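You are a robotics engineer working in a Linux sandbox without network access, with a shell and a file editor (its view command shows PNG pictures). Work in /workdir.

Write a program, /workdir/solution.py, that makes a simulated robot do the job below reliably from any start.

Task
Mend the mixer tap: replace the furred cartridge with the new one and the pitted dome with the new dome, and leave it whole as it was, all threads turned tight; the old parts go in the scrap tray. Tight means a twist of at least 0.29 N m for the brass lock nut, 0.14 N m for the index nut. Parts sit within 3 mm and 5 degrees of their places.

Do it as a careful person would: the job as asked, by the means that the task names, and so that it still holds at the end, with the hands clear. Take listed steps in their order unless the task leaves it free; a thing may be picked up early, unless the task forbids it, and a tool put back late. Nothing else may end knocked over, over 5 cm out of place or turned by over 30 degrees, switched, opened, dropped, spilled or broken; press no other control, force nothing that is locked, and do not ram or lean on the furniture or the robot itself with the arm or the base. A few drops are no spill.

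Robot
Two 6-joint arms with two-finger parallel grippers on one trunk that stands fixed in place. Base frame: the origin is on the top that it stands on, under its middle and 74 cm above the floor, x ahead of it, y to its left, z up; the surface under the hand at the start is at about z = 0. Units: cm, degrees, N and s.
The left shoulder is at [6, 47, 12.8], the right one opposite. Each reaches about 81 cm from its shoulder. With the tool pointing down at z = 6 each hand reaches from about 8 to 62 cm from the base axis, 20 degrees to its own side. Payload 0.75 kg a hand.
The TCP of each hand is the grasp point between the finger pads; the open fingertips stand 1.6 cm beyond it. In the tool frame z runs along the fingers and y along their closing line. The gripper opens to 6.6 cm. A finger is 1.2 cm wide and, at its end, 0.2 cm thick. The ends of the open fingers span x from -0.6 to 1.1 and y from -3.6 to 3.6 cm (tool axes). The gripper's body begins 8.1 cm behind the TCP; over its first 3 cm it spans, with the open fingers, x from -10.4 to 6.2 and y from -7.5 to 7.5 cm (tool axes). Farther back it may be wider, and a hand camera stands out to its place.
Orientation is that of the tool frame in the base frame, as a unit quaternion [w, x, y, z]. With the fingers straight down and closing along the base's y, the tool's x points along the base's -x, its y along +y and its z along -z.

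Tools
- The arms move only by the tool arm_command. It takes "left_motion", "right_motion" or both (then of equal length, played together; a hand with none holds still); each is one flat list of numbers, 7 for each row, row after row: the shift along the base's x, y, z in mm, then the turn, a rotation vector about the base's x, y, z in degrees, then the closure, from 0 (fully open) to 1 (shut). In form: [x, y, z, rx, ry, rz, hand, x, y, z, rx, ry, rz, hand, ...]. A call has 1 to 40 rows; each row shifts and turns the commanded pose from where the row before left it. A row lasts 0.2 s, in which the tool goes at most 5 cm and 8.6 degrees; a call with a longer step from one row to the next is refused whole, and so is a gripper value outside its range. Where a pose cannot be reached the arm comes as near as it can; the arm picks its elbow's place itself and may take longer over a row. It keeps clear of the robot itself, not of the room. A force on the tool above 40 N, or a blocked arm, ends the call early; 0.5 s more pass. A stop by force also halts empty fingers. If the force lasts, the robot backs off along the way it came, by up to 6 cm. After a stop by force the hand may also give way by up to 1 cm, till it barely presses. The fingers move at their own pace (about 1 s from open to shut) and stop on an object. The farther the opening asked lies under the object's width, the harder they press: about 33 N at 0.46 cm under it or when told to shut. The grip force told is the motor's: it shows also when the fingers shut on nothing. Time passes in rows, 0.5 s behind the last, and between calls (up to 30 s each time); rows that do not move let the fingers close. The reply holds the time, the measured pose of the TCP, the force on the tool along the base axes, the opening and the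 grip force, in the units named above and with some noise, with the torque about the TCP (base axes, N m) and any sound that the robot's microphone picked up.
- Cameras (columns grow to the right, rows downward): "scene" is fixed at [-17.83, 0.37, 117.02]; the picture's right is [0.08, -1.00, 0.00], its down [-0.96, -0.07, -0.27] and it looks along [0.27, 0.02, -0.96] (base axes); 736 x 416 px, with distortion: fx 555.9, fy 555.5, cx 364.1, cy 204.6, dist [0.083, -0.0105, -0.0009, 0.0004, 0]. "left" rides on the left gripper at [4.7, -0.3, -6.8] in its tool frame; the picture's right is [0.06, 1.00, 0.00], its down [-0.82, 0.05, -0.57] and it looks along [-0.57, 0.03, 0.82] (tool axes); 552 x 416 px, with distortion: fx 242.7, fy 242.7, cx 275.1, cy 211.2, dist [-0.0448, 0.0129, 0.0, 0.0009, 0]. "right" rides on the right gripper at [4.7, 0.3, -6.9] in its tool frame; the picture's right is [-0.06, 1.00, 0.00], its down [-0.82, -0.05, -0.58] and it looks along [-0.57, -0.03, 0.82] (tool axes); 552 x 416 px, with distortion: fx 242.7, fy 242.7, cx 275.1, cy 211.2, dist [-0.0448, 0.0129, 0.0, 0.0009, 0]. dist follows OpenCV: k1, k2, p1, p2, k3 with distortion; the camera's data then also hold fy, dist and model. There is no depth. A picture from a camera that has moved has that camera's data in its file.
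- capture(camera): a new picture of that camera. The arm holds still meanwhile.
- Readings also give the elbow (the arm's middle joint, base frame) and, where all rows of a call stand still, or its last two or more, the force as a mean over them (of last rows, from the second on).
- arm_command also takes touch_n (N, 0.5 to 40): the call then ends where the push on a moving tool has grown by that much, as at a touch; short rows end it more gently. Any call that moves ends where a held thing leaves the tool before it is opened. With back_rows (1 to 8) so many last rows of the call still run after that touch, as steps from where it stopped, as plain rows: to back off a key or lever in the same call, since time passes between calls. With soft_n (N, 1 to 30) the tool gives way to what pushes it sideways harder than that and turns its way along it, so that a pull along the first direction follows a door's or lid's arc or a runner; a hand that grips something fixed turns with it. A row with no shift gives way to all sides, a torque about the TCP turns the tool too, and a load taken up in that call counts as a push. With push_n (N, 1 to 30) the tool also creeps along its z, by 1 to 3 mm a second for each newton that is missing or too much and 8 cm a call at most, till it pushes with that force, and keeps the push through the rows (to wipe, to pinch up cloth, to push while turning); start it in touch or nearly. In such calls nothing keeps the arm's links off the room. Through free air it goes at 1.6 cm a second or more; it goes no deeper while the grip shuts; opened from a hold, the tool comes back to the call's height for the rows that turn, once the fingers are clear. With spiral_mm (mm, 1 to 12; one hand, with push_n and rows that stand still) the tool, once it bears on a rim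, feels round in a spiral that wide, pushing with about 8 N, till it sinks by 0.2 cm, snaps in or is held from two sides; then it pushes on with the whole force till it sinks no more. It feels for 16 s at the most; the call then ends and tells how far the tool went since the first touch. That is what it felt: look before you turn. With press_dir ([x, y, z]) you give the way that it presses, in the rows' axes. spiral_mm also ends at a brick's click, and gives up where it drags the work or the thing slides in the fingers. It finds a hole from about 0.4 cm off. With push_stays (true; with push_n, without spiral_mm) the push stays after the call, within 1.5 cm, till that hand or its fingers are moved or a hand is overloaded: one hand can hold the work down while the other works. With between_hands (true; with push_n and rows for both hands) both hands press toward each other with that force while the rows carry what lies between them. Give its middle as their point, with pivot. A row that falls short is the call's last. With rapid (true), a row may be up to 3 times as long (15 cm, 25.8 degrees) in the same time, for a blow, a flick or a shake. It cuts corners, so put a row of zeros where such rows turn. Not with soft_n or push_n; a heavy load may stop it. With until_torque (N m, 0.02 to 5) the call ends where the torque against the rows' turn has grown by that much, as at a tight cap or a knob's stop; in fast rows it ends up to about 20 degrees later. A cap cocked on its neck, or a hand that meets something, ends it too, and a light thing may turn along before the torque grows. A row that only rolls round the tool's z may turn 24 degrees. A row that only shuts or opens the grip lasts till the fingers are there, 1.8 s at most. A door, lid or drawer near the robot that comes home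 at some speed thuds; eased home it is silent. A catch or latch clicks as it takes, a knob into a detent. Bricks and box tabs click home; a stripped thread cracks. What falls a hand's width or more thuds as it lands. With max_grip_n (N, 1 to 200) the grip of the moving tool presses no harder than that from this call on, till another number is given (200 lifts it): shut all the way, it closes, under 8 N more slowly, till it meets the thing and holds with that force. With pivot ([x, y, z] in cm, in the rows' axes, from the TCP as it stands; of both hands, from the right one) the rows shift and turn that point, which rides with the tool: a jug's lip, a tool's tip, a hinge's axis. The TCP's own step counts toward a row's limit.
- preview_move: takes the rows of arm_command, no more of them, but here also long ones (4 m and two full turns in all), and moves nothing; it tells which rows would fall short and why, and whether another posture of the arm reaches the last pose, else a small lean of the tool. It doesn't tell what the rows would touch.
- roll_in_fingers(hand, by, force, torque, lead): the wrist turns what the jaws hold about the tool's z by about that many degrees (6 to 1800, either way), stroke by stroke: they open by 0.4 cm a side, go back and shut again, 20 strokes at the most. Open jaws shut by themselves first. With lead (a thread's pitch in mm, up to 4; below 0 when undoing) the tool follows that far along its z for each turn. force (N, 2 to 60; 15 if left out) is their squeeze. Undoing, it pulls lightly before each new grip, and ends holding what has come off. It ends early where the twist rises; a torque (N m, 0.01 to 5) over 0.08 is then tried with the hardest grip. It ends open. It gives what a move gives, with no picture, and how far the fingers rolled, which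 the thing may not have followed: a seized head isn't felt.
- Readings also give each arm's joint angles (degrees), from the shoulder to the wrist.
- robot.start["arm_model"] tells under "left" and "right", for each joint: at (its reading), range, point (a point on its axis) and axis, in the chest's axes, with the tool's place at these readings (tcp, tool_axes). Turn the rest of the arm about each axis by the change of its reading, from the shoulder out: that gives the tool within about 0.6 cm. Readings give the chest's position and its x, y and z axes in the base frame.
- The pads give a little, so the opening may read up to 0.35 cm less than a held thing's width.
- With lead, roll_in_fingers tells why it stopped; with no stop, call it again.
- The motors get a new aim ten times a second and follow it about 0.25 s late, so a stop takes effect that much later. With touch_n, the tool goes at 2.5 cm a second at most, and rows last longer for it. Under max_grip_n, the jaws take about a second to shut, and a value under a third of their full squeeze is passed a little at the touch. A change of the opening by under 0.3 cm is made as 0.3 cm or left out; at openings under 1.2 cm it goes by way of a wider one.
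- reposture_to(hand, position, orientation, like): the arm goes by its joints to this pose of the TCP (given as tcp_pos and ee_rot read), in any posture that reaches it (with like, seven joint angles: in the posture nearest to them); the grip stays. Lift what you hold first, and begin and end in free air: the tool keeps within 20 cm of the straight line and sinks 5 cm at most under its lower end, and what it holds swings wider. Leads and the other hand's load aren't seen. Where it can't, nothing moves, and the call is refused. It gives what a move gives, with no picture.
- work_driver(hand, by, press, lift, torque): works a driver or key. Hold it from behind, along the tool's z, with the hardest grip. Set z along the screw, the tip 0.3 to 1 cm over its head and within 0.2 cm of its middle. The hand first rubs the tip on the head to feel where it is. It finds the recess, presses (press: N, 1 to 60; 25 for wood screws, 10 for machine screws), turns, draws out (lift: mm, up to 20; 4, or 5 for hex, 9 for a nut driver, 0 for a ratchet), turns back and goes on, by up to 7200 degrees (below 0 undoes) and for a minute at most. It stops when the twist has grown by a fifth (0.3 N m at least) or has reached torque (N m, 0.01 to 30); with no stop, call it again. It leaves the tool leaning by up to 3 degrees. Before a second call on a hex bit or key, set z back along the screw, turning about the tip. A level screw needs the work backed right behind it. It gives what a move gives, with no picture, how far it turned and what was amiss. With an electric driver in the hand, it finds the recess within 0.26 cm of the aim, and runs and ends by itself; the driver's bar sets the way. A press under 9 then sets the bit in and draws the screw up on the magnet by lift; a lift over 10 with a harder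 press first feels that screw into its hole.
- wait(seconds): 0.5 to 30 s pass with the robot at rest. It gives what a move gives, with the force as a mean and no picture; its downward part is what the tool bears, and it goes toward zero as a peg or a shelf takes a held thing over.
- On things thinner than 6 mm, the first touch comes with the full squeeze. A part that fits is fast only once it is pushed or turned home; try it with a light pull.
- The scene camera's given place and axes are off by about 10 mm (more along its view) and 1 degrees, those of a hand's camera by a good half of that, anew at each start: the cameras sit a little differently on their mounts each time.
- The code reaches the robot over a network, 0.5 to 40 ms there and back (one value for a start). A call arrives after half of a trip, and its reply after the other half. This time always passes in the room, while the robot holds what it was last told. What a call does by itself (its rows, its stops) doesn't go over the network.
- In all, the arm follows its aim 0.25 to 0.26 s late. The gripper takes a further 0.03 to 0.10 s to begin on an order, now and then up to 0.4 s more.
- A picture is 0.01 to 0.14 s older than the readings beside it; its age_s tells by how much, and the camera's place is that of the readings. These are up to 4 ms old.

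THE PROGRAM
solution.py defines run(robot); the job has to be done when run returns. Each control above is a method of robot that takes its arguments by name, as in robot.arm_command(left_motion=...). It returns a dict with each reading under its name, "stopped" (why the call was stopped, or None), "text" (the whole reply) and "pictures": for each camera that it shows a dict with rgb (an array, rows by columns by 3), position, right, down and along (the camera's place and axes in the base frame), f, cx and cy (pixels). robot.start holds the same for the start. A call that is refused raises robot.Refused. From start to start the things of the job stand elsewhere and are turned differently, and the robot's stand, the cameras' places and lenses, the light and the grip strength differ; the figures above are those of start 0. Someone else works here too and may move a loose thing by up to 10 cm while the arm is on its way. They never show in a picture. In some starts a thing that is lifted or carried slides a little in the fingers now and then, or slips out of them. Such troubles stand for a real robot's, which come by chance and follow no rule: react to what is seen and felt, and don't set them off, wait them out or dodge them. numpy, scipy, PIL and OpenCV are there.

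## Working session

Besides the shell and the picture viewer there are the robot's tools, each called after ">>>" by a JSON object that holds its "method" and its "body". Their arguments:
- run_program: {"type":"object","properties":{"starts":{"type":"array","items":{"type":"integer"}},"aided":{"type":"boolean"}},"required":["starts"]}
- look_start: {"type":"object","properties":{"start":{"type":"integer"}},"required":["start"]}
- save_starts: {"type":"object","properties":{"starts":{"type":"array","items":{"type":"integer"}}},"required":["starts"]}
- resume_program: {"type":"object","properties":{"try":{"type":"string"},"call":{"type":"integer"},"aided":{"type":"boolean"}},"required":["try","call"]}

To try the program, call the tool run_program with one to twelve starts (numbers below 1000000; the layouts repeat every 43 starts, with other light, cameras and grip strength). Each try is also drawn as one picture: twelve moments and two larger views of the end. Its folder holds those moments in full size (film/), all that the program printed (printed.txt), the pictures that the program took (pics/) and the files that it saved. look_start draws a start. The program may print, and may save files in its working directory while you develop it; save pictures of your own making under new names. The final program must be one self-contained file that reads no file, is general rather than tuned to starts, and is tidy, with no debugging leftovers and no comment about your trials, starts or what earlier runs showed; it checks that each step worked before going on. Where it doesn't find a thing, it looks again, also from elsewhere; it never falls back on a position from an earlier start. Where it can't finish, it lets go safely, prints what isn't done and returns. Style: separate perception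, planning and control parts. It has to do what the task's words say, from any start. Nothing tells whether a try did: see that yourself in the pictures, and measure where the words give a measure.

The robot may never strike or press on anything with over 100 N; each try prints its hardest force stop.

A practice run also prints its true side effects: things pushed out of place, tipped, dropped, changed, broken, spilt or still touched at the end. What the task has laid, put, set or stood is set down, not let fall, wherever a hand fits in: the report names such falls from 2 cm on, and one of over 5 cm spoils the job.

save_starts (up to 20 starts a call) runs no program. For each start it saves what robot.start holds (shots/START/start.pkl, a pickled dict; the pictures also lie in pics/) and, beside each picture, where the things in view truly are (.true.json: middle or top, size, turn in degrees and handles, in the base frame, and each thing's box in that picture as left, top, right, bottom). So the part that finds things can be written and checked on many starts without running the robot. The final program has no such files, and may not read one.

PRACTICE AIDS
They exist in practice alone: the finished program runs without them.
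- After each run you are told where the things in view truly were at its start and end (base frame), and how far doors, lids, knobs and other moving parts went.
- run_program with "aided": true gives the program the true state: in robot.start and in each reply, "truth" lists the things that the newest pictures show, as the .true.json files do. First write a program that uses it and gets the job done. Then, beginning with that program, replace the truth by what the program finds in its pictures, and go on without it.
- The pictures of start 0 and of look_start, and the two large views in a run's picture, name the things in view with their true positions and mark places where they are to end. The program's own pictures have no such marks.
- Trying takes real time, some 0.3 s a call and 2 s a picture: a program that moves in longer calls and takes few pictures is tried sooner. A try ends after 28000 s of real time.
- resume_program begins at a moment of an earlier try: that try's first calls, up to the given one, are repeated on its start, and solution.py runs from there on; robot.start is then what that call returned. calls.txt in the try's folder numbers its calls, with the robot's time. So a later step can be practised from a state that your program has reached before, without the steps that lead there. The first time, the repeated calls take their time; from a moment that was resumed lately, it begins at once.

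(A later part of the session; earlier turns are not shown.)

```bash
cd /workdir/dev; cat p2_plan.py
```

```text
# ======================================================================================
# Planning
# ======================================================================================

Grasp = namedtuple("Grasp", "pose room cost")

Thread = namedtuple("Thread", "pitch turns tight")
THREADS = {LOCK_NUT: Thread(0.15, 3.0, 0.29), INDEX_NUT: Thread(0.08, 4.5, 0.14)}

# How a part goes onto the tap: the height at which its foot would catch if it were off centre,
# the height below which it may be let go, and the push that it may take to get there.
Fitting = namedtuple("Fitting", "entry deep force")
FITTINGS = {NEW_CARTRIDGE: Fitting(13.9, 13.65, 22.0), LOCK_NUT: Fitting(15.9, 13.85, 4.0),
            NEW_DOME: Fitting(16.3, 13.3, 5.0), LEVER: Fitting(20.6, 17.7, 10.0), INDEX_NUT: Fitting(20.6, 20.4, 2.0)}

# Turns and pitches of the hand at a fallen part: those from which it can tip the part up, and those that only move it.
TIPPING, MOVING = [(0, 50), (180, -40)], list(itertools.product((0, 180), (0, 20, -20, 35, -35)))
LEVER_LENGTH, ROCKING = 9.4, 42.0

# Where the fingertips press on a push fit: the height of a face above its foot, and their opening.
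Push = namedtuple("Push", "face opening")
PUSHES = {NEW_CARTRIDGE: Push(5.2, 2.75), LEVER: Push(2.4, 1.8)}


def column(centre, radius, top, bottom=0.0):
    """Points on the wall of an upright cylinder."""
    ring = np.array([level(a) for a in np.arange(0, 360, min(60.0, 40.0 / radius))]) * radius
    return np.vstack([ring + at_height(centre, z) for z in np.arange(top, bottom, -1.0)])


def slab(pose, xs, ys, top):
    """Points that fill the upper part of a block."""
    sides = [np.linspace(low, high, int(high - low) + 2) for low, high in (xs, ys)]
    return pose.to_world(list(itertools.product(*sides, np.arange(top, max(0, top - 4), -1.5))))


def middle_of(part, pose):
    return pose.to_world(UP * part.shape.height / 2)


def surface(shape, pose):
    bars = [np.linspace(first, last, 10) for first, last in shape.bars]
    walls = [column((0, 0), r, z, z - 0.1) for r, z, _ in shape.walls[::3]]
    return pose.to_world(np.vstack([ring[::3] for ring, _, _ in shape.rings] + walls + bars + [UP * shape.face]))


MAST = np.vstack([column(MAST_PLACE, 5.1, 4.2), column(MAST_PLACE, 4.4, 6.5, 4), column(MAST_PLACE, 3.3, 10.5, 6),
                  *[column(MAST_PLACE - [0.36 * (z - 8), 0, 0], 2.3, z, z - 1) for z in range(11, 50)]])


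class Bench:
    """What is known of the work place: the tap, the parts, and where the top is bare."""

    TALL, LOW = 29.0, 3.0
    MOST_PROUD = 3.5

    def __init__(self):
        self.tap, self.tray, self.lever_heading = None, None, None
        self.mounted = [OLD_CARTRIDGE, LOCK_NUT, OLD_DOME, LEVER, INDEX_NUT]
        self.proud = 0.0  # how far the topmost part stands above its seat
        self.loose, self.fallen = {}, set()  # a fallen part may lie any way up
        self.cells = np.stack(np.meshgrid(np.arange(-14.0, 80), np.arange(-72.0, 48), [0.0], indexing="ij"), -1)[:, :, 0]
        self.seen, self.bare, self.white = (np.zeros(self.cells.shape[:2], bool) for _ in range(3))

    def note(self, view):
        near = np.linalg.norm(self.cells - view.camera.p, axis=2) < 3.2 * view.camera.p[2]
        self.seen |= near & (view.sees(self.cells) > 0.9)
        self.bare |= near & (view.shows("wood", self.cells) > 0.6)
        self.white |= near & (view.shows("white", self.cells) > 0.5)

    def seat(self, part, axis=None):
        return standing(at_height(self.tap.p if axis is None else axis, part.seat), self.lever_heading)

    def put_on(self, part, foot):
        self.mounted.append(part)
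        self.proud = float(np.clip(foot - part.seat, 0.0, self.MOST_PROUD))

    def take_off(self, part):
        self.mounted.remove(part)
        self.proud = 0.0

    def lose(self, part, point):
        self.loose[part] = standing(self.ground(point))
        self.fallen.add(part)

    @property
    def top(self):
        tops = [part.seat + part.shape.height + (1.0 if part is LEVER else 0.0) for part in self.mounted]
        return max([TAP_BODY.height] + tops) + self.proud

    def fixtures(self):
        spout = self.tap @ standing((0, 0, 0), SPOUT_HEADING)
        board = slab(self.tap, *np.outer(BOARD_HALF, [-1, 1]), BOARD_HEIGHT)
        hoses = slab(self.tap, (4.5, 12), (-4.5, 4.5), 1.5)
        return np.vstack([board, hoses, slab(spout, (0, 12.3), (-1.7, 1.7), 11.0), surface(TAP_BODY, self.tap), MAST])

    def things(self, without=None):
        points = [self.fixtures()]
        points += [surface(part.shape, self.seat(part)) for part in self.mounted if part is not without]
        points += [surface(part.shape, pose) for part, pose in self.loose.items() if part is not without]
        if LEVER in self.mounted:  # the hand rises straight up, so it must not get under the bar
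            points += [surface(LEVER.shape, self.seat(LEVER).shifted(-UP * z)) for z in (3, 6, 9)]
        if self.tray is not None:
            side = np.linspace(-TRAY_HALF, TRAY_HALF, 18)
            points += [(self.tray @ standing((0, 0, 0), yaw)).to_world([(TRAY_HALF, y, TRAY_RIM) for y in side])
                       for yaw in (0, 90, 180, 270)]
        return np.vstack(points)

    def clutter(self):
        """Points on whatever else covers the top: large white things count as tall, the rest as low."""
        known = cKDTree(self.things()[:, :2]).query(self.cells[..., :2])[0] < 2.2
        covered = (self.seen & ~self.bare & ~known & ~self.in_tray(self.cells)).astype(np.uint8)
        white = cv2.morphologyEx(covered * self.white, cv2.MORPH_CLOSE, np.ones((5, 5), np.uint8))
        tall = cv2.morphologyEx(white, cv2.MORPH_OPEN, np.ones((7, 7), np.uint8))
        rim = (tall > 0) & (cv2.erode(tall, None, borderValue=1) == 0)
        low = cv2.morphologyEx(covered, cv2.MORPH_OPEN, np.ones((2, 2), np.uint8))
        return np.vstack([self.cells[low > 0] + UP * self.LOW,
                          *[self.cells[rim] + UP * z for z in np.arange(self.TALL, 2, -2.0)],
                          self.cells[::2, ::2][tall[::2, ::2] > 0] + UP * self.TALL])

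    def obstacles(self, without=None):
        return np.vstack([self.things(without), self.clutter()]) if self.tap else np.zeros((0, 3))

    def hazards(self, spot):
        """The obstacles for a hand that comes low over an unknown thing: any clutter near it may be tall."""
        clutter = self.clutter()
        near = clutter[np.linalg.norm((clutter - spot)[:, :2], axis=1) < 15]
        return np.vstack([self.obstacles(), *[near + UP * z for z in range(3, 16, 3)]])

    def in_tray(self, points, margin=0.0):
        if self.tray is None:
            return np.zeros(np.shape(points)[:-1], bool)
        return np.abs(self.tray.to_local(points)[..., :2]).max(-1) < TRAY_HALF - margin

    def ground(self, point):
        """The point of the top, or of the tray's floor, below this one."""
        return at_height(point, TRAY_FLOOR if self.in_tray(point) else 0.0)

    def room_for(self, part, points):
        """How far these points lie, seen from above, from anything but this part."""
        return cKDTree(self.obstacles(part)[:, :2]).query(points[..., :2])[0]

    def vacant(self, part, middle):
        """The cells of the top and of the tray around `middle` on which nothing but this part is known to be."""
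        cells = self.cells[self.bare | self.in_tray(self.cells)]
        return cells[(self.room_for(part, cells) > 1.2) & (np.linalg.norm(cells - middle, axis=1) < 20)]

    def parking_spots(self, part, shoulder, avoid):
        """Roomy bare spots within easy reach, as the poses that the part is to have there; the best first."""
        points = np.vstack([self.obstacles(part), self.cells[~self.bare], *avoid])
        heights = np.minimum(points[:, 2], 12.0)
        trees = [(cKDTree(points[heights >= z][:, :2]), 0.3 * z) for z in (0, 4, 10)]
        spots = self.cells[self.bare]
        reach = np.linalg.norm((spots - shoulder)[:, :2], axis=1)
        inboard = (spots[:, 0] > shoulder[0]) & (np.abs(spots[:, 1]) < abs(shoulder[1]) + 10)
        spots = spots[(reach > 25) & (reach < 45) & inboard & ~self.in_tray(spots)]
        options = []
        for turned in (40, -40, 80, -80) if len(part.shape.bars) else (0,):
            yaws = np.arctan2(*(spots - shoulder).T[1::-1]) + np.radians(turned)
            ends = spots + np.c_[np.cos(yaws), np.sin(yaws), 0 * yaws] * (6.0 if len(part.shape.bars) else 0.0)
            room = np.min([tree.query(places[:, :2])[0] - extra for tree, extra in trees for places in (spots, ends)], 0)
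            merit = np.minimum(room, 9.0) - 0.06 * np.linalg.norm(spots - self.tap.p, axis=1) - 0.005 * abs(turned)
            options += [(merit[k], room[k], spots[k], np.degrees(yaws[k])) for k in np.argsort(merit)[-1:]]
        options.sort(key=lambda option: -option[0])
        return [standing(spot, yaw) for _, room, spot, yaw in options if room > part.shape.radius + 1.5]

    def tray_spot(self, part):
        """The corner of the tray that is farthest from what lies in it."""
        inset = TRAY_HALF - part.shape.radius - 1.3
        corners = self.tray.to_world([(x, y, TRAY_FLOOR) for x in (inset, -inset) for y in (inset, -inset)])
        others = [pose.p for other, pose in self.loose.items() if other is not part and self.in_tray(pose.p)]
        return max(corners, key=lambda corner: np.linalg.norm(corner - (others or [self.tap.p]), axis=1).min())


def clearance(model, q, opening, obstacles):
    """The least distance from the hand and the arm at these joint readings to the obstacles and the top."""
    tool, joints, _ = model.chain.links(q + model.offsets)
    half = opening / 2
    boxes = np.array([[-0.6, 1.1, half, half + 0.6, 0.6, 1.6], [-1.1, 1.4, half, half + 1.3, -1.0, 0.6],
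                      [-1.9, 2.0, half, half + 2.3, -3.2, -1.0], [-2.9, 2.9, half, half + 2.7, -7.8, -3.2],
                      [-2.5, 2.5, 0, 7.6, -11.0, -7.7], [3.0, 6.3, 0, 1.4, -10.5, -7.0],
                      [-11.5, -3.0, 0, 2.7, -14.5, -9.3], [-3.6, 3.6, 0, 3.6, -24.0, -8.5]])
    local = tool.to_local(obstacles)
    local = local[np.abs(local + [0, 0, 10]).max(1) < 18]
    local[:, 1] = np.abs(local[:, 1])
    outside = np.maximum(boxes[:, None, 0::2] - local, local - boxes[:, None, 1::2])
    room = (np.linalg.norm(np.maximum(outside, 0), axis=2) + np.minimum(outside.max(2), 0)).min(initial=10.0)
    body = [corner for x0, x1, _, y, z0, z1 in boxes[4:] for corner in itertools.product((x0, x1), (-y, y), (z0, z1))]
    room = min(room, tool.to_world(body)[:, 2].min())
    high = obstacles[obstacles[:, 2] > 8]
    for first, last in ((joints[1], joints[2]), (joints[2], joints[4])):
        share = np.clip((high - first) @ (last - first) / np.sum((last - first) ** 2), 0, 1)
        room = min(room, np.linalg.norm(high - first - share[:, None] * (last - first), axis=1).min(initial=14.0) - 4.0)
    return room


def room_on_way_up(model, pose, opening, obstacles):
    """The least clearance at this pose and on the way from it up to the height of crossings."""
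    q, above = model.joints_for(pose), model.reaching(Pose(at_height(pose.p, max(pose.p[2], 24.0)), pose.R))
    path = above and model.line(q, above, 2.5)
    return min(clearance(model, joints, opening, obstacles) for joints in [q, *path]) if path else -np.inf


def choose_grasp(model, obstacles, poses, opening, rise):
    """The roomiest, plainest of these poses of the hand from which it can rise by so much; or None."""
    def fuss(pose):
        slant = np.degrees(np.arccos(min(-pose.R[2, 2], 1.0)))
        return 0.025 * slant + 0.002 * abs(wrap(yaw_of(pose) - heading(pose.p - model.chain.shoulder)))

    best = None
    for pose in sorted(poses, key=fuss):
        if best and best.cost < fuss(pose) - 2.5:
            break
        q = model.joints_for(pose)
        if q is None or abs(q[5]) > 165 or model.joints_for(pose.shifted(UP * rise)) is None:
            continue
        room = clearance(model, q, opening, obstacles)
        cost = fuss(pose) - min(room, 2.5) + 2 * max(0.0, 1.2 - room)
        if best is None or cost < best.cost:
            best = Grasp(pose, room, cost)
    return best


def low_grasp(model, obstacles, part, contact, attitudes):
    """A free pose of the hand, with one of these yaws and pitches, whose fingertips close on `contact`; or None."""
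    tips = Pose(np.array([-0.25, 0, -1]), np.eye(3))
    poses = [hand_pose(at_height(contact, max(contact[2], 1.25)), yaw, pitch) @ tips for yaw, pitch in attitudes]
    grasp = choose_grasp(model, obstacles, poses, part.opening, 5.0)
    return grasp.pose if grasp and room_on_way_up(model, grasp.pose, part.opening, obstacles) > 0.2 else None


def fallen_grasp(model, obstacles, part, place, attitudes):
    """A grasp on the wall of a part that lies on its side or upside down, in one of these attitudes; or None.

    Fingers that slant toward the part's foot can tip it up by a quarter turn."""
    if part is LEVER:
        yaws = [] if on_side(place) else [heading(place.R[:, 0])]
    else:
        yaws = [heading(-place.R[:, 2])] if on_side(place) else range(0, 360, 15)
    return low_grasp(model, obstacles, part, place.to_world(UP * (part.grip - 1.0)),
                     [(yaw + turned, pitch) for yaw in yaws for turned, pitch in attitudes])


def end_grasp(model, obstacles, part, place):
    """A grasp on the two ends of a short part that lies on its side, above its middle; or None."""
    if not on_side(place) or part.shape.height > part.width:
        return None
    return low_grasp(model, obstacles, part, middle_of(part, place) + UP * 0.7,
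                     [(heading(place.R[:, 2]) + 90 + turned, pitch) for turned, pitch in MOVING if abs(pitch) < 30])


def tipping_grasps(model, obstacles, part, place):
    """The poses of the hand that it takes to tip the part up where it lies: for the lever two, else one; or None."""
    if part is not LEVER:
        grasps = [fallen_grasp(model, obstacles, part, place, TIPPING)]
    elif cKDTree(obstacles[obstacles[:, 2] > 4, :2]).query(surface(part.shape, place)[:, :2])[0].min() > 5:
        grasps = [fallen_grasp(model, obstacles, part, place, [attitude]) for attitude in TIPPING]
    else:
        return None
    return grasps if all(grasps) else None


def lever_swing(place, last):
    """Poses of the hand, ending near `last`, that swing the lever's hub down to `place` about the tip of its bar."""
    along = level(heading(place.R[:, 0]))
    hub = at_height(place.to_world(UP * (LEVER.grip - 1.0)), 1.4)
    poses = []
    for slope in np.arange(66.0, 10.0, -2.5):
        flatter = turn(np.cross(along, UP) * max(slope - 30.0, 0.0) * 0.45)
        moved = at_height(hub, 0) + LEVER_LENGTH * (along * (1 - np.cos(np.radians(slope))) + UP * np.sin(np.radians(slope)))
        poses.append(Pose(moved + flatter @ (last.p - hub), flatter @ last.R))
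    return poses


def upright_pitch(hold):
    """The pitch of the hand at which a part that it holds this way stands upright."""
    return float(np.degrees(np.arctan2(-hold.R[0, 2], -hold.R[2, 2])))


def resting_poses(part, hold, spot, yaws):
    """Poses of a held part on `spot`, as nearly upright as the hand can bring it.

    Held by its ends, it is put on the edge of its foot, so that it rocks upright when the fingers draw back."""
    if by_ends(hold):
        lean = turn([-np.sign(hold.R[2, 1]) * ROCKING, 0, 0])
        return [Pose(spot + UP * part.shape.radius * np.sin(np.radians(ROCKING)), turn(UP * yaw) @ lean) for yaw in yaws]
    tip = min((0, 90, -90, 180), key=lambda angle: max(abs(wrap(upright_pitch(hold) + angle - 7)), 55))
    return [resting(part.shape, spot, turn(UP * (yaw + tip)) @ turn(-hold.R[1] * tip)) for yaw in yaws]


def leaning_grasp(model, part, place):
    """A grasp of a leaning part whose fingers close square to its axis, along a line as level as can be."""
    contact = place.to_world(UP * (part.grip - 1.0))
    angles = range(55, 126, 5) if part is LEVER else range(0, 180, 5)
    across = min((place.R @ level(angle) for angle in angles), key=lambda line: abs(line[2]))
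    for share, closing in itertools.product((1.0, 0.5, 0.0), (across, -across)):
        down = -share * place.R[:, 2] - (1 - share) * UP
        down = unit(down - closing * (down @ closing))
        grasp = Pose(contact - down, np.c_[np.cross(closing, down), closing, down])
        if all(model.joints_for(grasp.shifted(UP * rise)) is not None for rise in (0.0, 3.0)):
            return grasp
    raise Trouble(f"the fingers can't get at the {part.name}")


def viewpoint(model, obstacles, target, yaw, slant, height, sides):
    """A free pose at this height or above whose camera sees `target` over the fingers, off the middle by one of `sides`."""
    sides = sorted(sides, key=lambda side: np.linalg.norm(target + level(yaw + 90) * side - model.chain.shoulder))
    pitches = sorted(range(0, 46, 5), key=lambda pitch: abs(pitch - slant))
    for extra, pitch, side in itertools.product((0, 5, 10, 15), pitches, sides):
        pose = hand_pose(at_height(target, height + extra), yaw, pitch)
        camera = (pose @ model.mount()).p
        ahead = (camera[2] - target[2]) * np.tan(np.radians(pitch + 13)) - (pose.p - camera) @ level(yaw)
        pose = pose.shifted(level(yaw + 90) * side - level(yaw) * ahead)
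        q = model.joints_for(pose)
        if q is None or q[2] < Chain.BENT_ELBOW or abs(q[0]) > 105 or np.linalg.norm((pose.p - model.chain.shoulder)[:2]) < 14:
            continue
        if room_on_way_up(model, pose, MAX_OPENING, obstacles) > 2:
            return pose
    return None


def survey_poses(model):
    """High poses whose pictures cover the top around the arm: first the far part, then the near one."""
    shoulder = at_height(model.chain.shoulder, 0)
    inward = -np.sign(shoulder[1])
    stations = [(30, 30, 35), (30, 60, 35), (30, 90, 35), (30, 95, 0), (30, 60, 0), (18, 70, 0), (18, 25, 0),
                (30, 25, 0), (30, -10, 0)]
    return [hand_pose(shoulder + level(inward * swing) * reach + UP * 35, inward * swing, pitch)
            for reach, swing, pitch in stations]


def rest_pose(model):
    return hand_pose(at_height(model.chain.shoulder, 36) + level(0) * 24, 0)


def crossing(model, q, goal, height, opening, obstacles):
    """The two poses above the start and the goal between which the hand crosses, as low as is safe; or None."""
    start, best = model.tool(q), (-np.inf, None)
    for extra in (0, 4, 8, 12):
        z = max(height + extra, min(start.p[2], 36.0), goal.p[2])
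        vias = [model.reaching(Pose(at_height(pose.p, z), pose.R)) for pose in (start, goal)]
        path = model.line(model.joints_for(vias[0]), vias[1], 2.5) if all(vias) else None
        to_mast = [clearance(model, joints, opening, MAST) for joints in path or ()]
        if path and min(to_mast) >= min(to_mast[0], 1.5):
            room = min(clearance(model, joints, opening, obstacles) for joints in path) if len(obstacles) else 10.0
            if room > best[0] + 0.3:
                best = (room, vias)
            if room > 1.2:
                break
    return best[1]


def route(model, q, goal, *conditions):
    """The poses to pass on the way to `goal`: straight across, or else by way of the rest pose; or None."""
    vias = crossing(model, q, goal, *conditions)
    if vias:
        return vias
    first = crossing(model, q, rest_pose(model), *conditions)
    second = first and crossing(model, model.joints_for(first[1]), goal, *conditions)
    return second and first + second
```

```bash
cd /workdir/dev; cat p0_geometry.py; cat x_dev.py
```

```text
"""Mend the mixer tap: new cartridge, new dome, threads tight, old parts in the scrap tray.

Lengths are in cm and angles in degrees. The file has four parts: geometry, perception,
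planning and control; the job itself is at the end.
"""
import itertools
from collections import namedtuple

import cv2
import numpy as np
from scipy.optimize import least_squares
from scipy.spatial import cKDTree
from scipy.spatial.transform import Rotation


class Trouble(Exception):
    """A step did not work."""


# ======================================================================================
# Geometry
# ======================================================================================

UP = np.array([0.0, 0.0, 1.0])
FINGERS_DOWN = np.diag([-1.0, 1.0, -1.0])
MAX_OPENING = 6.6


def turn(rotvec):
    """Rotation matrix of a rotation vector in degrees."""
    return cv2.Rodrigues(np.radians(np.asarray(rotvec, float)))[0]


def rotvec_of(matrix):
    return Rotation.from_matrix(matrix).as_rotvec(degrees=True)


def unit(vector):
    return vector / np.linalg.norm(vector, axis=-1, keepdims=True)


def wrap(angle):
    return (angle + 180.0) % 360.0 - 180.0


def heading(vector):
    return float(np.degrees(np.arctan2(vector[1], vector[0])))


def level(angle):
    """Level unit vector with this heading."""
    return np.array([np.cos(np.radians(angle)), np.sin(np.radians(angle)), 0.0])


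def at_height(point, z):
    return np.array([point[0], point[1], z], float)


def nearest_rotation(matrix):
    u, _, vt = np.linalg.svd(matrix)
    return u @ vt


class Pose(namedtuple("Pose", "p R")):
    """A frame: its origin and its axes (columns)."""

    def __matmul__(self, other):
        return Pose(self.p + self.R @ other.p, self.R @ other.R)

    def inverse(self):
        return Pose(-self.R.T @ self.p, self.R.T)

    def to_world(self, points):
        return np.asarray(points, float) @ self.R.T + self.p

    def to_local(self, points):
        return (np.asarray(points, float) - self.p) @ self.R

    def shifted(self, shift):
        return Pose(self.p + shift, self.R)


def hand_pose(point, yaw, pitch=0.0):
    """Fingers down, the camera looking toward `yaw`; `pitch` swings the fingers that way."""
    return Pose(np.array(point, float), turn(UP * yaw) @ turn([0, -pitch, 0]) @ FINGERS_DOWN)


def leans(pose):
    """Whether a part at this pose is clearly off the upright."""
    return pose.R[2, 2] < np.cos(np.radians(5.0))


def on_side(pose):
    return abs(pose.R[2, 2]) < 0.5


def by_ends(hold):
    """Whether the fingers close along the axis of a part that has this pose in the hand."""
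    return abs(hold.R[1, 2]) > 0.7


def yaw_of(pose):
    return heading(pose.R[:, 1]) - 90.0


class Chain:
    """Kinematics of one arm, from the robot's own description; both arms count their angles alike."""

    JOINTS = [0, 1, 3, 4, 5, 6]
    STRAIGHT_ELBOW, BENT_ELBOW, STRAIGHT_WRIST = 14.0, 26.0, 12.0

    def __init__(self, start, side):
        self.side = side
        model = start["arm_model"][side]
        chest = np.array(start["chest position"], float)
        mirror = np.sign(model["axis"][0][2])
        self.signs = np.array([mirror, 1, 1, mirror, 1, mirror])
        self.zero = np.array(model["at"])[self.JOINTS] * self.signs
        self.limits = np.sort(np.array(model["range"])[self.JOINTS] * self.signs[:, None])
        self.points = np.array(model["point"])[self.JOINTS] + chest
        self.axes = unit(np.array(model["axis"])[self.JOINTS]) * self.signs[:, None]
        across = unit(np.cross(self.axes[5], model["tool_axes"][0]))
        tcp = self.points[5] + self.axes[5] * (self.axes[5] @ (model["tcp"] + chest - self.points[5]))
        self.tool = Pose(tcp, np.c_[np.cross(across, self.axes[5]), across, self.axes[5]])
        self.shoulder = self.points[1]

    def links(self, q):
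        """The tool's pose, and a point on and the direction of each joint's axis."""
        frame, points, axes = Pose(np.zeros(3), np.eye(3)), [], []
        for point, axis, angle in zip(self.points, self.axes, q - self.zero):
            points.append(frame.to_world(point))
            axes.append(frame.R @ axis)
            rotation = turn(axis * angle)
            frame = frame @ Pose(point - rotation @ point, rotation)
        return frame @ self.tool, np.array(points), np.array(axes)

    def forward(self, q):
        return self.links(q)[0]

    def inverse(self, goal, seed):
        """Joint angles near `seed` that put the tool at `goal`, or None."""
        q, lever = np.array(seed, float), 20.0
        for _ in range(40):
            pose, points, axes = self.links(q)
            error = np.r_[goal.p - pose.p, np.radians(rotvec_of(goal.R @ pose.R.T)) * lever]
            if np.linalg.norm(error) < 1e-3:
                return q
            jacobian = np.r_[np.cross(axes, pose.p - points).T, axes.T * lever]
            step = np.degrees(np.linalg.solve(jacobian.T @ jacobian + 0.05 * np.eye(6), jacobian.T @ error))
            q += step * min(1.0, 20.0 / np.abs(step).max())
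        return None

    def joints_in(self, reply):
        """The joint readings of a reply, refined by its finer reading of the tool's place."""
        q = np.array(reply[self.side + "_joint angles"])[self.JOINTS] * self.signs
        pose, points, axes = self.links(q)
        jacobian = np.radians(np.cross(axes, pose.p - points).T)
        gap = np.array(reply[self.side + "_tcp_pos"]) - pose.p
        return q + jacobian.T @ np.linalg.solve(jacobian @ jacobian.T + 0.02 * np.eye(3), gap)


class Lens:
    def __init__(self, picture):
        self.matrix = np.array([[picture["f"], 0, picture["cx"]],
                                [0, picture.get("fy", picture["f"]), picture["cy"]], [0, 0, 1.0]])
        self.dist = np.array(picture.get("dist", np.zeros(5)), float)
        self.f = float(picture["f"])

    def project(self, points):
        """Pixels of points given in the camera's frame."""
        depth = np.maximum(points[..., 2], 0.3)
        x, y = points[..., 0] / depth, points[..., 1] / depth
        k1, k2, p1, p2, k3 = self.dist
        r2 = np.minimum(x * x + y * y, 3.0)
        gain = 1 + r2 * (k1 + r2 * (k2 + r2 * k3))
        u = x * gain + 2 * p1 * x * y + p2 * (r2 + 2 * x * x)
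        v = y * gain + p1 * (r2 + 2 * y * y) + 2 * p2 * x * y
        return np.stack([u * self.matrix[0, 0] + self.matrix[0, 2], v * self.matrix[1, 1] + self.matrix[1, 2]], -1)

    def rays(self, pixels):
        flat = cv2.undistortPoints(np.array(pixels, float).reshape(-1, 1, 2), self.matrix, self.dist).reshape(-1, 2)
        return np.c_[flat, np.ones(len(flat))]


def given_pose(picture):
    axes = np.array([picture["right"], picture["down"], picture["along"]], float).T
    return Pose(np.array(picture["position"], float), nearest_rotation(axes))


class ArmModel:
    """An arm with the errors of its joint readings and of its camera's mount put right."""

    def __init__(self, start, side):
        self.chain = Chain(start, side)
        picture = start["pictures"][side]
        self.lens = Lens(picture)
        self.given_mount = self.chain.forward(self.chain.joints_in(start)).inverse() @ given_pose(picture)
        self.errors = np.zeros(12)

    @property
    def offsets(self):
        return self.errors[:6]

    def mount(self, errors=None):
        errors = self.errors if errors is None else errors
        return Pose(self.given_mount.p + errors[6:9], self.given_mount.R @ turn(errors[9:12]))

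    def tool(self, q, errors=None):
        return self.chain.forward(q + (self.errors if errors is None else errors)[:6])

    def camera(self, q, errors=None):
        return self.tool(q, errors) @ self.mount(errors)

    def allows(self, q):
        low, high = self.chain.limits.T
        bent = q[2] >= Chain.STRAIGHT_ELBOW and q[4] >= Chain.STRAIGHT_WRIST
        return bent and bool(np.all((q > low + 2) & (q < high - 1.5)))

    def joints_for(self, goal):
        """The joint readings at which the tool is at `goal`, or None."""
        swing = heading(goal.p - self.chain.shoulder)
        q = self.chain.inverse(goal, [swing, 15, 75, 0, 85, wrap(swing - yaw_of(goal))])
        if q is None:
            return None
        q = wrap(q - self.offsets)
        return q if self.allows(q) else None

    def reaching(self, pose, bend=0.0):
        """`pose` with the fingers swung outward as far as it takes to reach it, or None.

        If that can be done, the elbow is to be bent by at least `bend` there."""
        axis = level(heading(pose.p - self.chain.shoulder) - 90)
        reached = None
        for lean in range(0, 51, 5):
            option = Pose(pose.p, turn(axis * lean) @ pose.R)
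            q = self.joints_for(option)
            if q is not None and q[2] >= bend:
                return option
            if q is not None:
                reached = reached or option
        return reached

    def line(self, q, goal, step):
        """Joint readings along the straight way from `q` to `goal`, or None."""
        end = self.joints_for(goal)
        if end is None:
            return None
        first, last = (self.tool(np.r_[joints[:5], 0.0]) for joints in (q, end))
        swing = rotvec_of(last.R @ first.R.T)
        count = int(max(np.linalg.norm(last.p - first.p) / step, (np.linalg.norm(swing) + abs(end[5] - q[5])) / 7.5)) + 1
        path, seed = [], np.r_[q[:5], 0.0] + self.offsets
        for share in np.arange(1, count + 1) / count:
            seed = self.chain.inverse(Pose(first.p + (last.p - first.p) * share, turn(swing * share) @ first.R), seed)
            if seed is None:
                return None
            path.append(np.r_[(seed - self.offsets)[:5], q[5] + (end[5] - q[5]) * share])
        low, high = self.chain.limits.T
        smooth = np.abs(np.diff([q, *path, end], axis=0)).max() < 30
        return path if smooth and np.all((low < path) & (path < high)) else None


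# ---- development harness: logging only ----
import pickle,time,traceback,os,resource
np.set_printoptions(precision=2, suppress=True, linewidth=220)
LOGF=None; META=[]; DEV=dict(n=0,truth=None,job=None,depth=0,pic=0,t=0)
def log(*a):
    global LOGF
    if LOGF is None: LOGF=open('log.txt','w')
    print('%4d'%DEV['n']+' '*DEV['depth'],*a,file=LOGF); LOGF.flush()
class Spy:
    def __init__(s,robot): s.robot=robot; s.start=robot.start; s.Refused=robot.Refused
    def __getattr__(s,name):
        def f(**kw):
            DEV['n']+=1; r=getattr(s.robot,name)(**kw)
            if name=='capture': DEV['truth']=r.get('truth'); DEV['pic']+=1; return r
            extra=[l for l in r['text'].split('\n') if l and not l.startswith(('t:','left_','right_','chest','right joints allow','left joints allow','stops so far','taken'))]
            if extra: log('TEXT',name,extra)
            DEV['t']=r['t']
            return r
        return f
def fmt(x):
    if isinstance(x,Part): return x.name
    if isinstance(x,Shape): return next((p.name for p in ALLP if p.shape is x),'shape')
    if isinstance(x,Pose): return '%s/%.0f'%(x.p,heading(x.R[:,0])) if x.R[2,2]>0.5 else '%s/side%.0f'%(x.p,heading(x.R[:,2])) if x.R[2,2]>-0.3 else '%s/y%.0f/t%.0f'%(x.p,yaw_of(x),np.degrees(np.arccos(min(1,-x.R[2,2]))))
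    if isinstance(x,Sighting): return '%s s%.2f'%(fmt(x.pose),x.score)
    if isinstance(x,Grasp): return '%s room %.1f'%(fmt(x.pose),x.room)
    if isinstance(x,float): return '%.2f'%x
    if isinstance(x,np.ndarray): return str(x) if x.size<=6 and x.ndim==1 else '.'
    if isinstance(x,(list,tuple)): return '['+', '.join(fmt(v) for v in x[:3])+']'
    if isinstance(x,(View,Hand,Job,ArmModel)) or callable(x): return getattr(x,'side','') or '.'
    return str(x)
ALLP=[INDEX_NUT,LEVER,LOCK_NUT,OLD_DOME,NEW_DOME,OLD_CARTRIDGE,NEW_CARTRIDGE]
def truth_of(part):
    for t in DEV['truth'] or []:
        if part.name in t['name'] and 'centre' in t:
            c=np.array([*t['centre'][:2],t['foot_top_z'][0]],float)
            if part is LEVER: c-=level(t['yaw']+270)*3.45
            return c,t['yaw']+270,t['tilt']
def traced(cls,name,enter=False,after=None):
    f=getattr(cls,name)
    def g(*a,**k):
        if enter: log('>',name,*map(fmt,a[1:])); DEV['depth']+=1
        try: r=f(*a,**k)
        except Trouble as e:
            if not getattr(e,'told',0): e.told=1; log('!! TROUBLE in',name,e,'p',DEV['job'].hand.pose.p,'w',DEV['job'].hand.width)
            raise
        finally: DEV['depth']-=enter
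        if not enter: log(name,*map(fmt,a[1:]),'->',fmt(r),*(after(a,r) if after else ()))
        return r
    setattr(cls,name,g)
for n in('survey','remove','discard','stand_up','seek_fallen','seek_standing','install','pick','detach','park','scrap','mount','locate','locate_tray','free_hand','sits','check_scrap'): traced(Job,n,True)
for n in('plan_pick','plan_put'): traced(Job,n)
for n in('grip','grip_on_tap','set_down','unscrew','screw_on','lower_onto_tap','push_home','calibrate','turn_over'): traced(Hand,n,True)
def vs(h,part,pose):
    t=truth_of(part)
    if not t or pose is None: return ()
    T=DEV.get('tap'); return ('TRUE',t[0],'tilt',t[2],'err',pose.p-t[0]-(h.tap-T if T is not None else 0))
traced(Hand,'measure',after=lambda a,r:vs(a[0],a[1],r))
traced(Hand,'inspect',after=lambda a,r:(a[0].part.name,'hold',a[0].hold.p,'pitch %.1f'%upright_pitch(a[0].hold),'s%.2f'%DEV['held'].score,*vs(a[0],a[0].part,a[0].pose@a[0].hold)))
traced(Hand,'slide',after=lambda a,r:('p',a[0].pose.p,'F',a[0].force))
traced(Hand,'close'); traced(Hand,'see_on_tap',after=lambda a,r:('s%.2f'%DEV['ontap'].score,*vs(a[0],a[1],r))); traced(Hand,'_tighten',after=lambda a,r:('z %.2f'%a[0].pose.p[2],np.array(DEV.pop('tw',[])[-22:])))
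traced(Calibration,'fit_fingers'); traced(Calibration,'swing')
traced(Calibration,'fit_tap',after=lambda a,r:([len(m[1]) for m in a[0].marks],'q',a[0].quality(),a[0].model.errors,a[0].tap))
_roll=Hand.roll
def roll(s,a,**k):
    r=_roll(s,a,**k)
    if 0<a<50: DEV.setdefault('tw',[]).append(s.twist)
    return r
Hand.roll=roll
_settle=Hand.settle
def settle(s,g,point=(0,0,0),**k):
    r=_settle(s,g,point,**k)
    if not r: log('settle failed',s.error(g,point))
    return r
Hand.settle=settle
_find,_held,_ontap=find,find_held,find_on_tap
def find_on_tap(view,shape,seat,rise):
    r=DEV['ontap']=_ontap(view,shape,seat,rise); META.append(dict(kind='ontap',pic=view.pic,shape=fmt(shape),near=tuple(seat),reach=rise,cam=tuple(view.camera),res=[(tuple(r.pose),r.score)])); return r
_read=Arm._read
def read(s,r):
    _read(s,r)
    if hasattr(s,'aim'):
        st=[f.name for f in traceback.extract_stack() if f.name not in('g','read','_call','_send','_follow','f','<lambda>')][-4:]
        DEV.setdefault('cf',open('steps.txt','w')) if 'cf' not in DEV else 0
        print(DEV['n'],s.side[0],'/'.join(st),s.pose.p,'j6 %.0f'%s.q[5],'F',s.force,'tw %.2f w %.2f'%(s.twist,s.width),'lag',s.aim-s.q,file=DEV['cf'],flush=True)
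Arm._read=read
def find(view,shape,near,reach,*a,**k):
    r=_find(view,shape,near,reach,*a,**k); META.append(dict(kind='find',pic=view.pic,shape=fmt(shape),near=tuple(near),reach=reach,cam=tuple(view.camera),res=[(tuple(x.pose),x.score) for x in r]))
    if DEV['job'].bench.tap and 'locate' in ''.join(x.name for x in traceback.extract_stack()) or reach in(3.,2.): log('   find',view.pic,fmt(shape),fmt(r))
    return r
def find_held(view,shape,exp):
    r=DEV['held']=_held(view,shape,exp); META.append(dict(kind='held',pic=view.pic,shape=fmt(shape),near=tuple(exp),cam=tuple(view.camera),res=[(tuple(r.pose),r.score)])); return r
_vinit=View.__init__
def vinit(s,rgb,lens,camera,covered=(),joints=None):
    _vinit(s,rgb,lens,camera,covered,joints); s.pic=DEV['pic']; h=DEV['job'].hand
    META.append(dict(kind='view',pic=s.pic,lens=lens.__dict__,cam=tuple(camera),covered=covered,q=joints,side=h.side,w=h.width,tool=tuple(h.pose),errors=h.model.errors.copy(),truth=DEV['truth'],tap=h.tap))
View.__init__=vinit
_survey=Job.survey
def survey(s):
    T={t['name']:t for t in s.robot.start.get('truth',[])}
    _survey(s); b=s.bench
    if 'index nut' in T: DEV['tap']=at_height(T['index nut']['centre'],0)
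    log('TAP',fmt(b.tap),'true',DEV.get('tap'),'lever %.1f'%b.lever_heading,'tray',fmt(b.tray),T.get('scrap tray',{}).get('centre'),[(p.name,v.p,T.get(p.name,{}).get('centre')) for p,v in b.loose.items()])
    im=np.zeros((*b.bare.shape,3),np.uint8); im[b.seen]=90; im[b.bare]=(90,160,210); im[b.white&~b.bare]=255; im=cv2.resize(im,None,fx=5,fy=5,interpolation=0)
    for P,col in((b.clutter(),None),(b.things(),(0,160,0))):
        for x,y,z in P[np.argsort(P[:,2])]: cv2.circle(im,(int((y+72.5)*5),int((x+14.5)*5)),1,col or ((0,0,255) if z>5 else (255,0,0)),-1)
    cv2.imwrite('map.png',im[::-1,::-1])
Job.survey=survey
_jinit=Job.__init__
def jinit(s,robot): _jinit(s,robot); DEV['job']=s
Job.__init__=jinit
_steps=Job.steps
Job.steps=lambda s:_steps(s)[:globals().get('NSTEPS',99)]
_run=run
def run(robot):
    t0=time.time(); c0=time.process_time()
    try: _run(Spy(robot))
    except Exception: log(traceback.format_exc()); raise
    finally:
        log('END t',DEV['t'],'real %.0f cpu %.0f mem %.0f'%(time.time()-t0,time.process_time()-c0,resource.getrusage(resource.RUSAGE_SELF).ru_maxrss/1024))
        h=DEV['job'].right; pickle.dump(dict(meta=META,errors=h.model.errors,tap=h.tap,start={k:v for k,v in robot.start.items()}),open('meta.pkl','wb'))
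_lean=find_leaning
def find_leaning(views,shape,seat,rise):
    r=_lean(views,shape,seat,rise); a=r.pose.R[:,2]; part=next(p for p in ALLP if p.shape is shape)
    log('find_leaning',[v.pic for v in views],fmt(r),'tilt %.0f dir %.0f'%(np.degrees(np.arccos(a[2])),heading(a)),'mid',r.pose.to_world(UP*shape.height/2),[(t['centre'],t['tilt']) for t in DEV['truth'] or [] if part.name in t['name']]); return r
_carry=Hand.carry
def carry(s,part):
    done=DEV.setdefault('dropped',set())
    if part.name in globals().get('DROP',()) and part not in done and part in s.bench.mounted:
        done.add(part); rng=np.random.default_rng(int(os.getcwd().split('start')[-1])*100+ALLP.index(part))
        lo,hi={INDEX_NUT:(1.2,3.2),LEVER:(2,4),OLD_DOME:(3,4.8),LOCK_NUT:(3,4.8),OLD_CARTRIDGE:(3.6,5.2)}[part]
        z=part.seat+rng.uniform(lo,hi); off=level(rng.uniform(0,360))*rng.uniform(0.05,0.15 if part is INDEX_NUT else 0.25)
        s.part=part; s.bench.take_off(part)
        goal=s.pose.shifted(at_height(s.tap+off,z)-s.foot); goal=s.model.reaching(goal)
        s.glide(goal,0.6); s.settle(goal); log('DROP',part.name,'foot',s.foot-s.tap)
        s.open(min(6.6,part.width+1.0)); s.rest(4); raise Trouble('test drop')
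    return _carry(s,part)
Hand.carry=carry
_lower=Hand.lower_onto_tap
def lower(s,turned):
    part=s.part; done=DEV.setdefault('dropped2',set())
    if part.name in globals().get('DROP2',()) and part not in done:
        done.add(part); rng=np.random.default_rng(int(os.getcwd().split('start')[-1])*100+50+ALLP.index(part))
        z=FITTINGS[part].entry+rng.uniform(0.2,1.3); off=level(rng.uniform(0,360))*rng.uniform(0.05,0.15 if part is INDEX_NUT else 0.25)
        above=s.placing(Pose(at_height(s.tap,max(FITTINGS[part].entry,s.bench.top)+1.3),turned)); s.go(s.model.reaching(above) or above); s.inspect()
        goal=s.placing(Pose(at_height(s.tap+off,z),turned)); goal=s.model.reaching(goal)
        s.settle(goal,s.hold.p); log('DROP',part.name,'foot',s.foot-s.tap)
        s.open(min(6.6,part.width+1.0)); s.rest(4); raise Trouble('test drop')
    return _lower(s,turned)
Hand.lower_onto_tap=lower

def tmid(part): return [(t['centre'],t['tilt']) for t in DEV['truth'] or [] if part.name in t['name']]
_bf=best_fit
def best_fit(views,shape,poses,shifts,spread):
    r=_bf(views,shape,poses,shifts,spread); DEV.setdefault('bf',[]).append(r)
    for v in views: META.append(dict(kind='fit',pic=v.pic,shape=fmt(shape),cam=tuple(v.camera),res=[(tuple(r.pose),r.score)]))
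    return r
_ff=find_fallen
def find_fallen(views,shape,spot):
    DEV['bf']=[]; t=time.process_time(); out=_ff(views,shape,spot); r=next((s for s in DEV['bf'] if s.pose is out),max(DEV['bf'],key=lambda s:s.score)); part=next(p for p in ALLP if p.shape is shape)
    del META[-len(DEV['bf'])*len(views):]
    for v in views: META.append(dict(kind='fallen',pic=v.pic,shape=fmt(shape),cam=tuple(v.camera),spot=spot,pics=[w.pic for w in views],res=[(tuple(r.pose),r.score)]))
    log('find_fallen',[v.pic for v in views],spot,fmt(r),'all',['%.2f'%s.score for s in DEV['bf']],'mid',r.pose.to_world(UP*shape.height/2),tmid(part),'%.0fs'%(time.process_time()-t),'OK' if out else 'NO'); return out
_fc=find_covered
def find_covered(views,vacant,height):
    r=_fc(views,vacant,height); META.append(dict(kind='covered',pic=-1,pics=[v.pic for v in views],vacant=vacant,height=height,res=[])); log('find_covered',[v.pic for v in views],[tuple(np.round(p[:2],1).tolist()) for p in r]); return r
_fg=fallen_grasp
def fallen_grasp(model,obstacles,part,place,pitches):
    r=_fg(model,obstacles,part,place,pitches)
    if 'plan_put' not in ''.join(x.name for x in traceback.extract_stack()) and part.name in globals().get('ENDS',()) and on_side(place) and _eg(model,obstacles,part,place) and part not in DEV.get('ends',()): r=None
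    if 'plan_put' not in ''.join(x.name for x in traceback.extract_stack()): log('fallen_grasp',len(pitches),fmt(r))
    return r
_eg=end_grasp
def end_grasp(*a):
    r=_eg(*a); log('end_grasp',fmt(r)); DEV.setdefault('ends',[]).append(a[2]); return r
_sib=spot_is_bare
def spot_is_bare(v,sh,p):
    r=_sib(v,sh,p); log('spot_is_bare',v.pic,r); return r
def spill(job):
    """FALL={name:(tilt,height)}: let the part topple onto a bare spot, once."""
    h=job.hand; part=h.part; done=DEV.setdefault('fell',set())
    if part.name not in globals().get('FALL',{}) or part in done: return
    done.add(part); tilt,z=FALL[part.name]; rng=np.random.default_rng(int(os.getcwd().split('start')[-1])*100+70+ALLP.index(part))
    spot=job.bench.parking_spots(part,h.chain.shoulder,[])[0].p
    for k in range(400):
        goal=hand_pose(spot+UP*(z+part.grip+k//100),rng.uniform(0,360),upright_pitch(h.hold)+(tilt-k//100*6 if tilt>0 else 0))
        if tilt<0 and k==0: z+=0
        if tilt<0: goal=Pose(goal.p,turn((goal@h.hold).R[:,0]*tilt*rng.choice([-1,1]))@goal.R)
        q=h.model.joints_for(goal)
        if q is not None and abs(q[5])<160 and clearance(h.model,q,6.6,job.bench.obstacles())>1.5 and route(h.model,h.q,goal,h.carry_height,h.width,job.bench.obstacles()): break
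    else: log('no spill pose'); return
    h.go(goal); log('SPILL',part.name,h.foot); h.open(min(6.6,part.width+1.4)); h.rest(8); raise Trouble('test drop')
for n in('park','scrap','mount'):
    def wrapn(f):
        def g(s,*a): spill(s); return f(s,*a)
        return g
    setattr(Job,n,wrapn(getattr(Job,n)))
```

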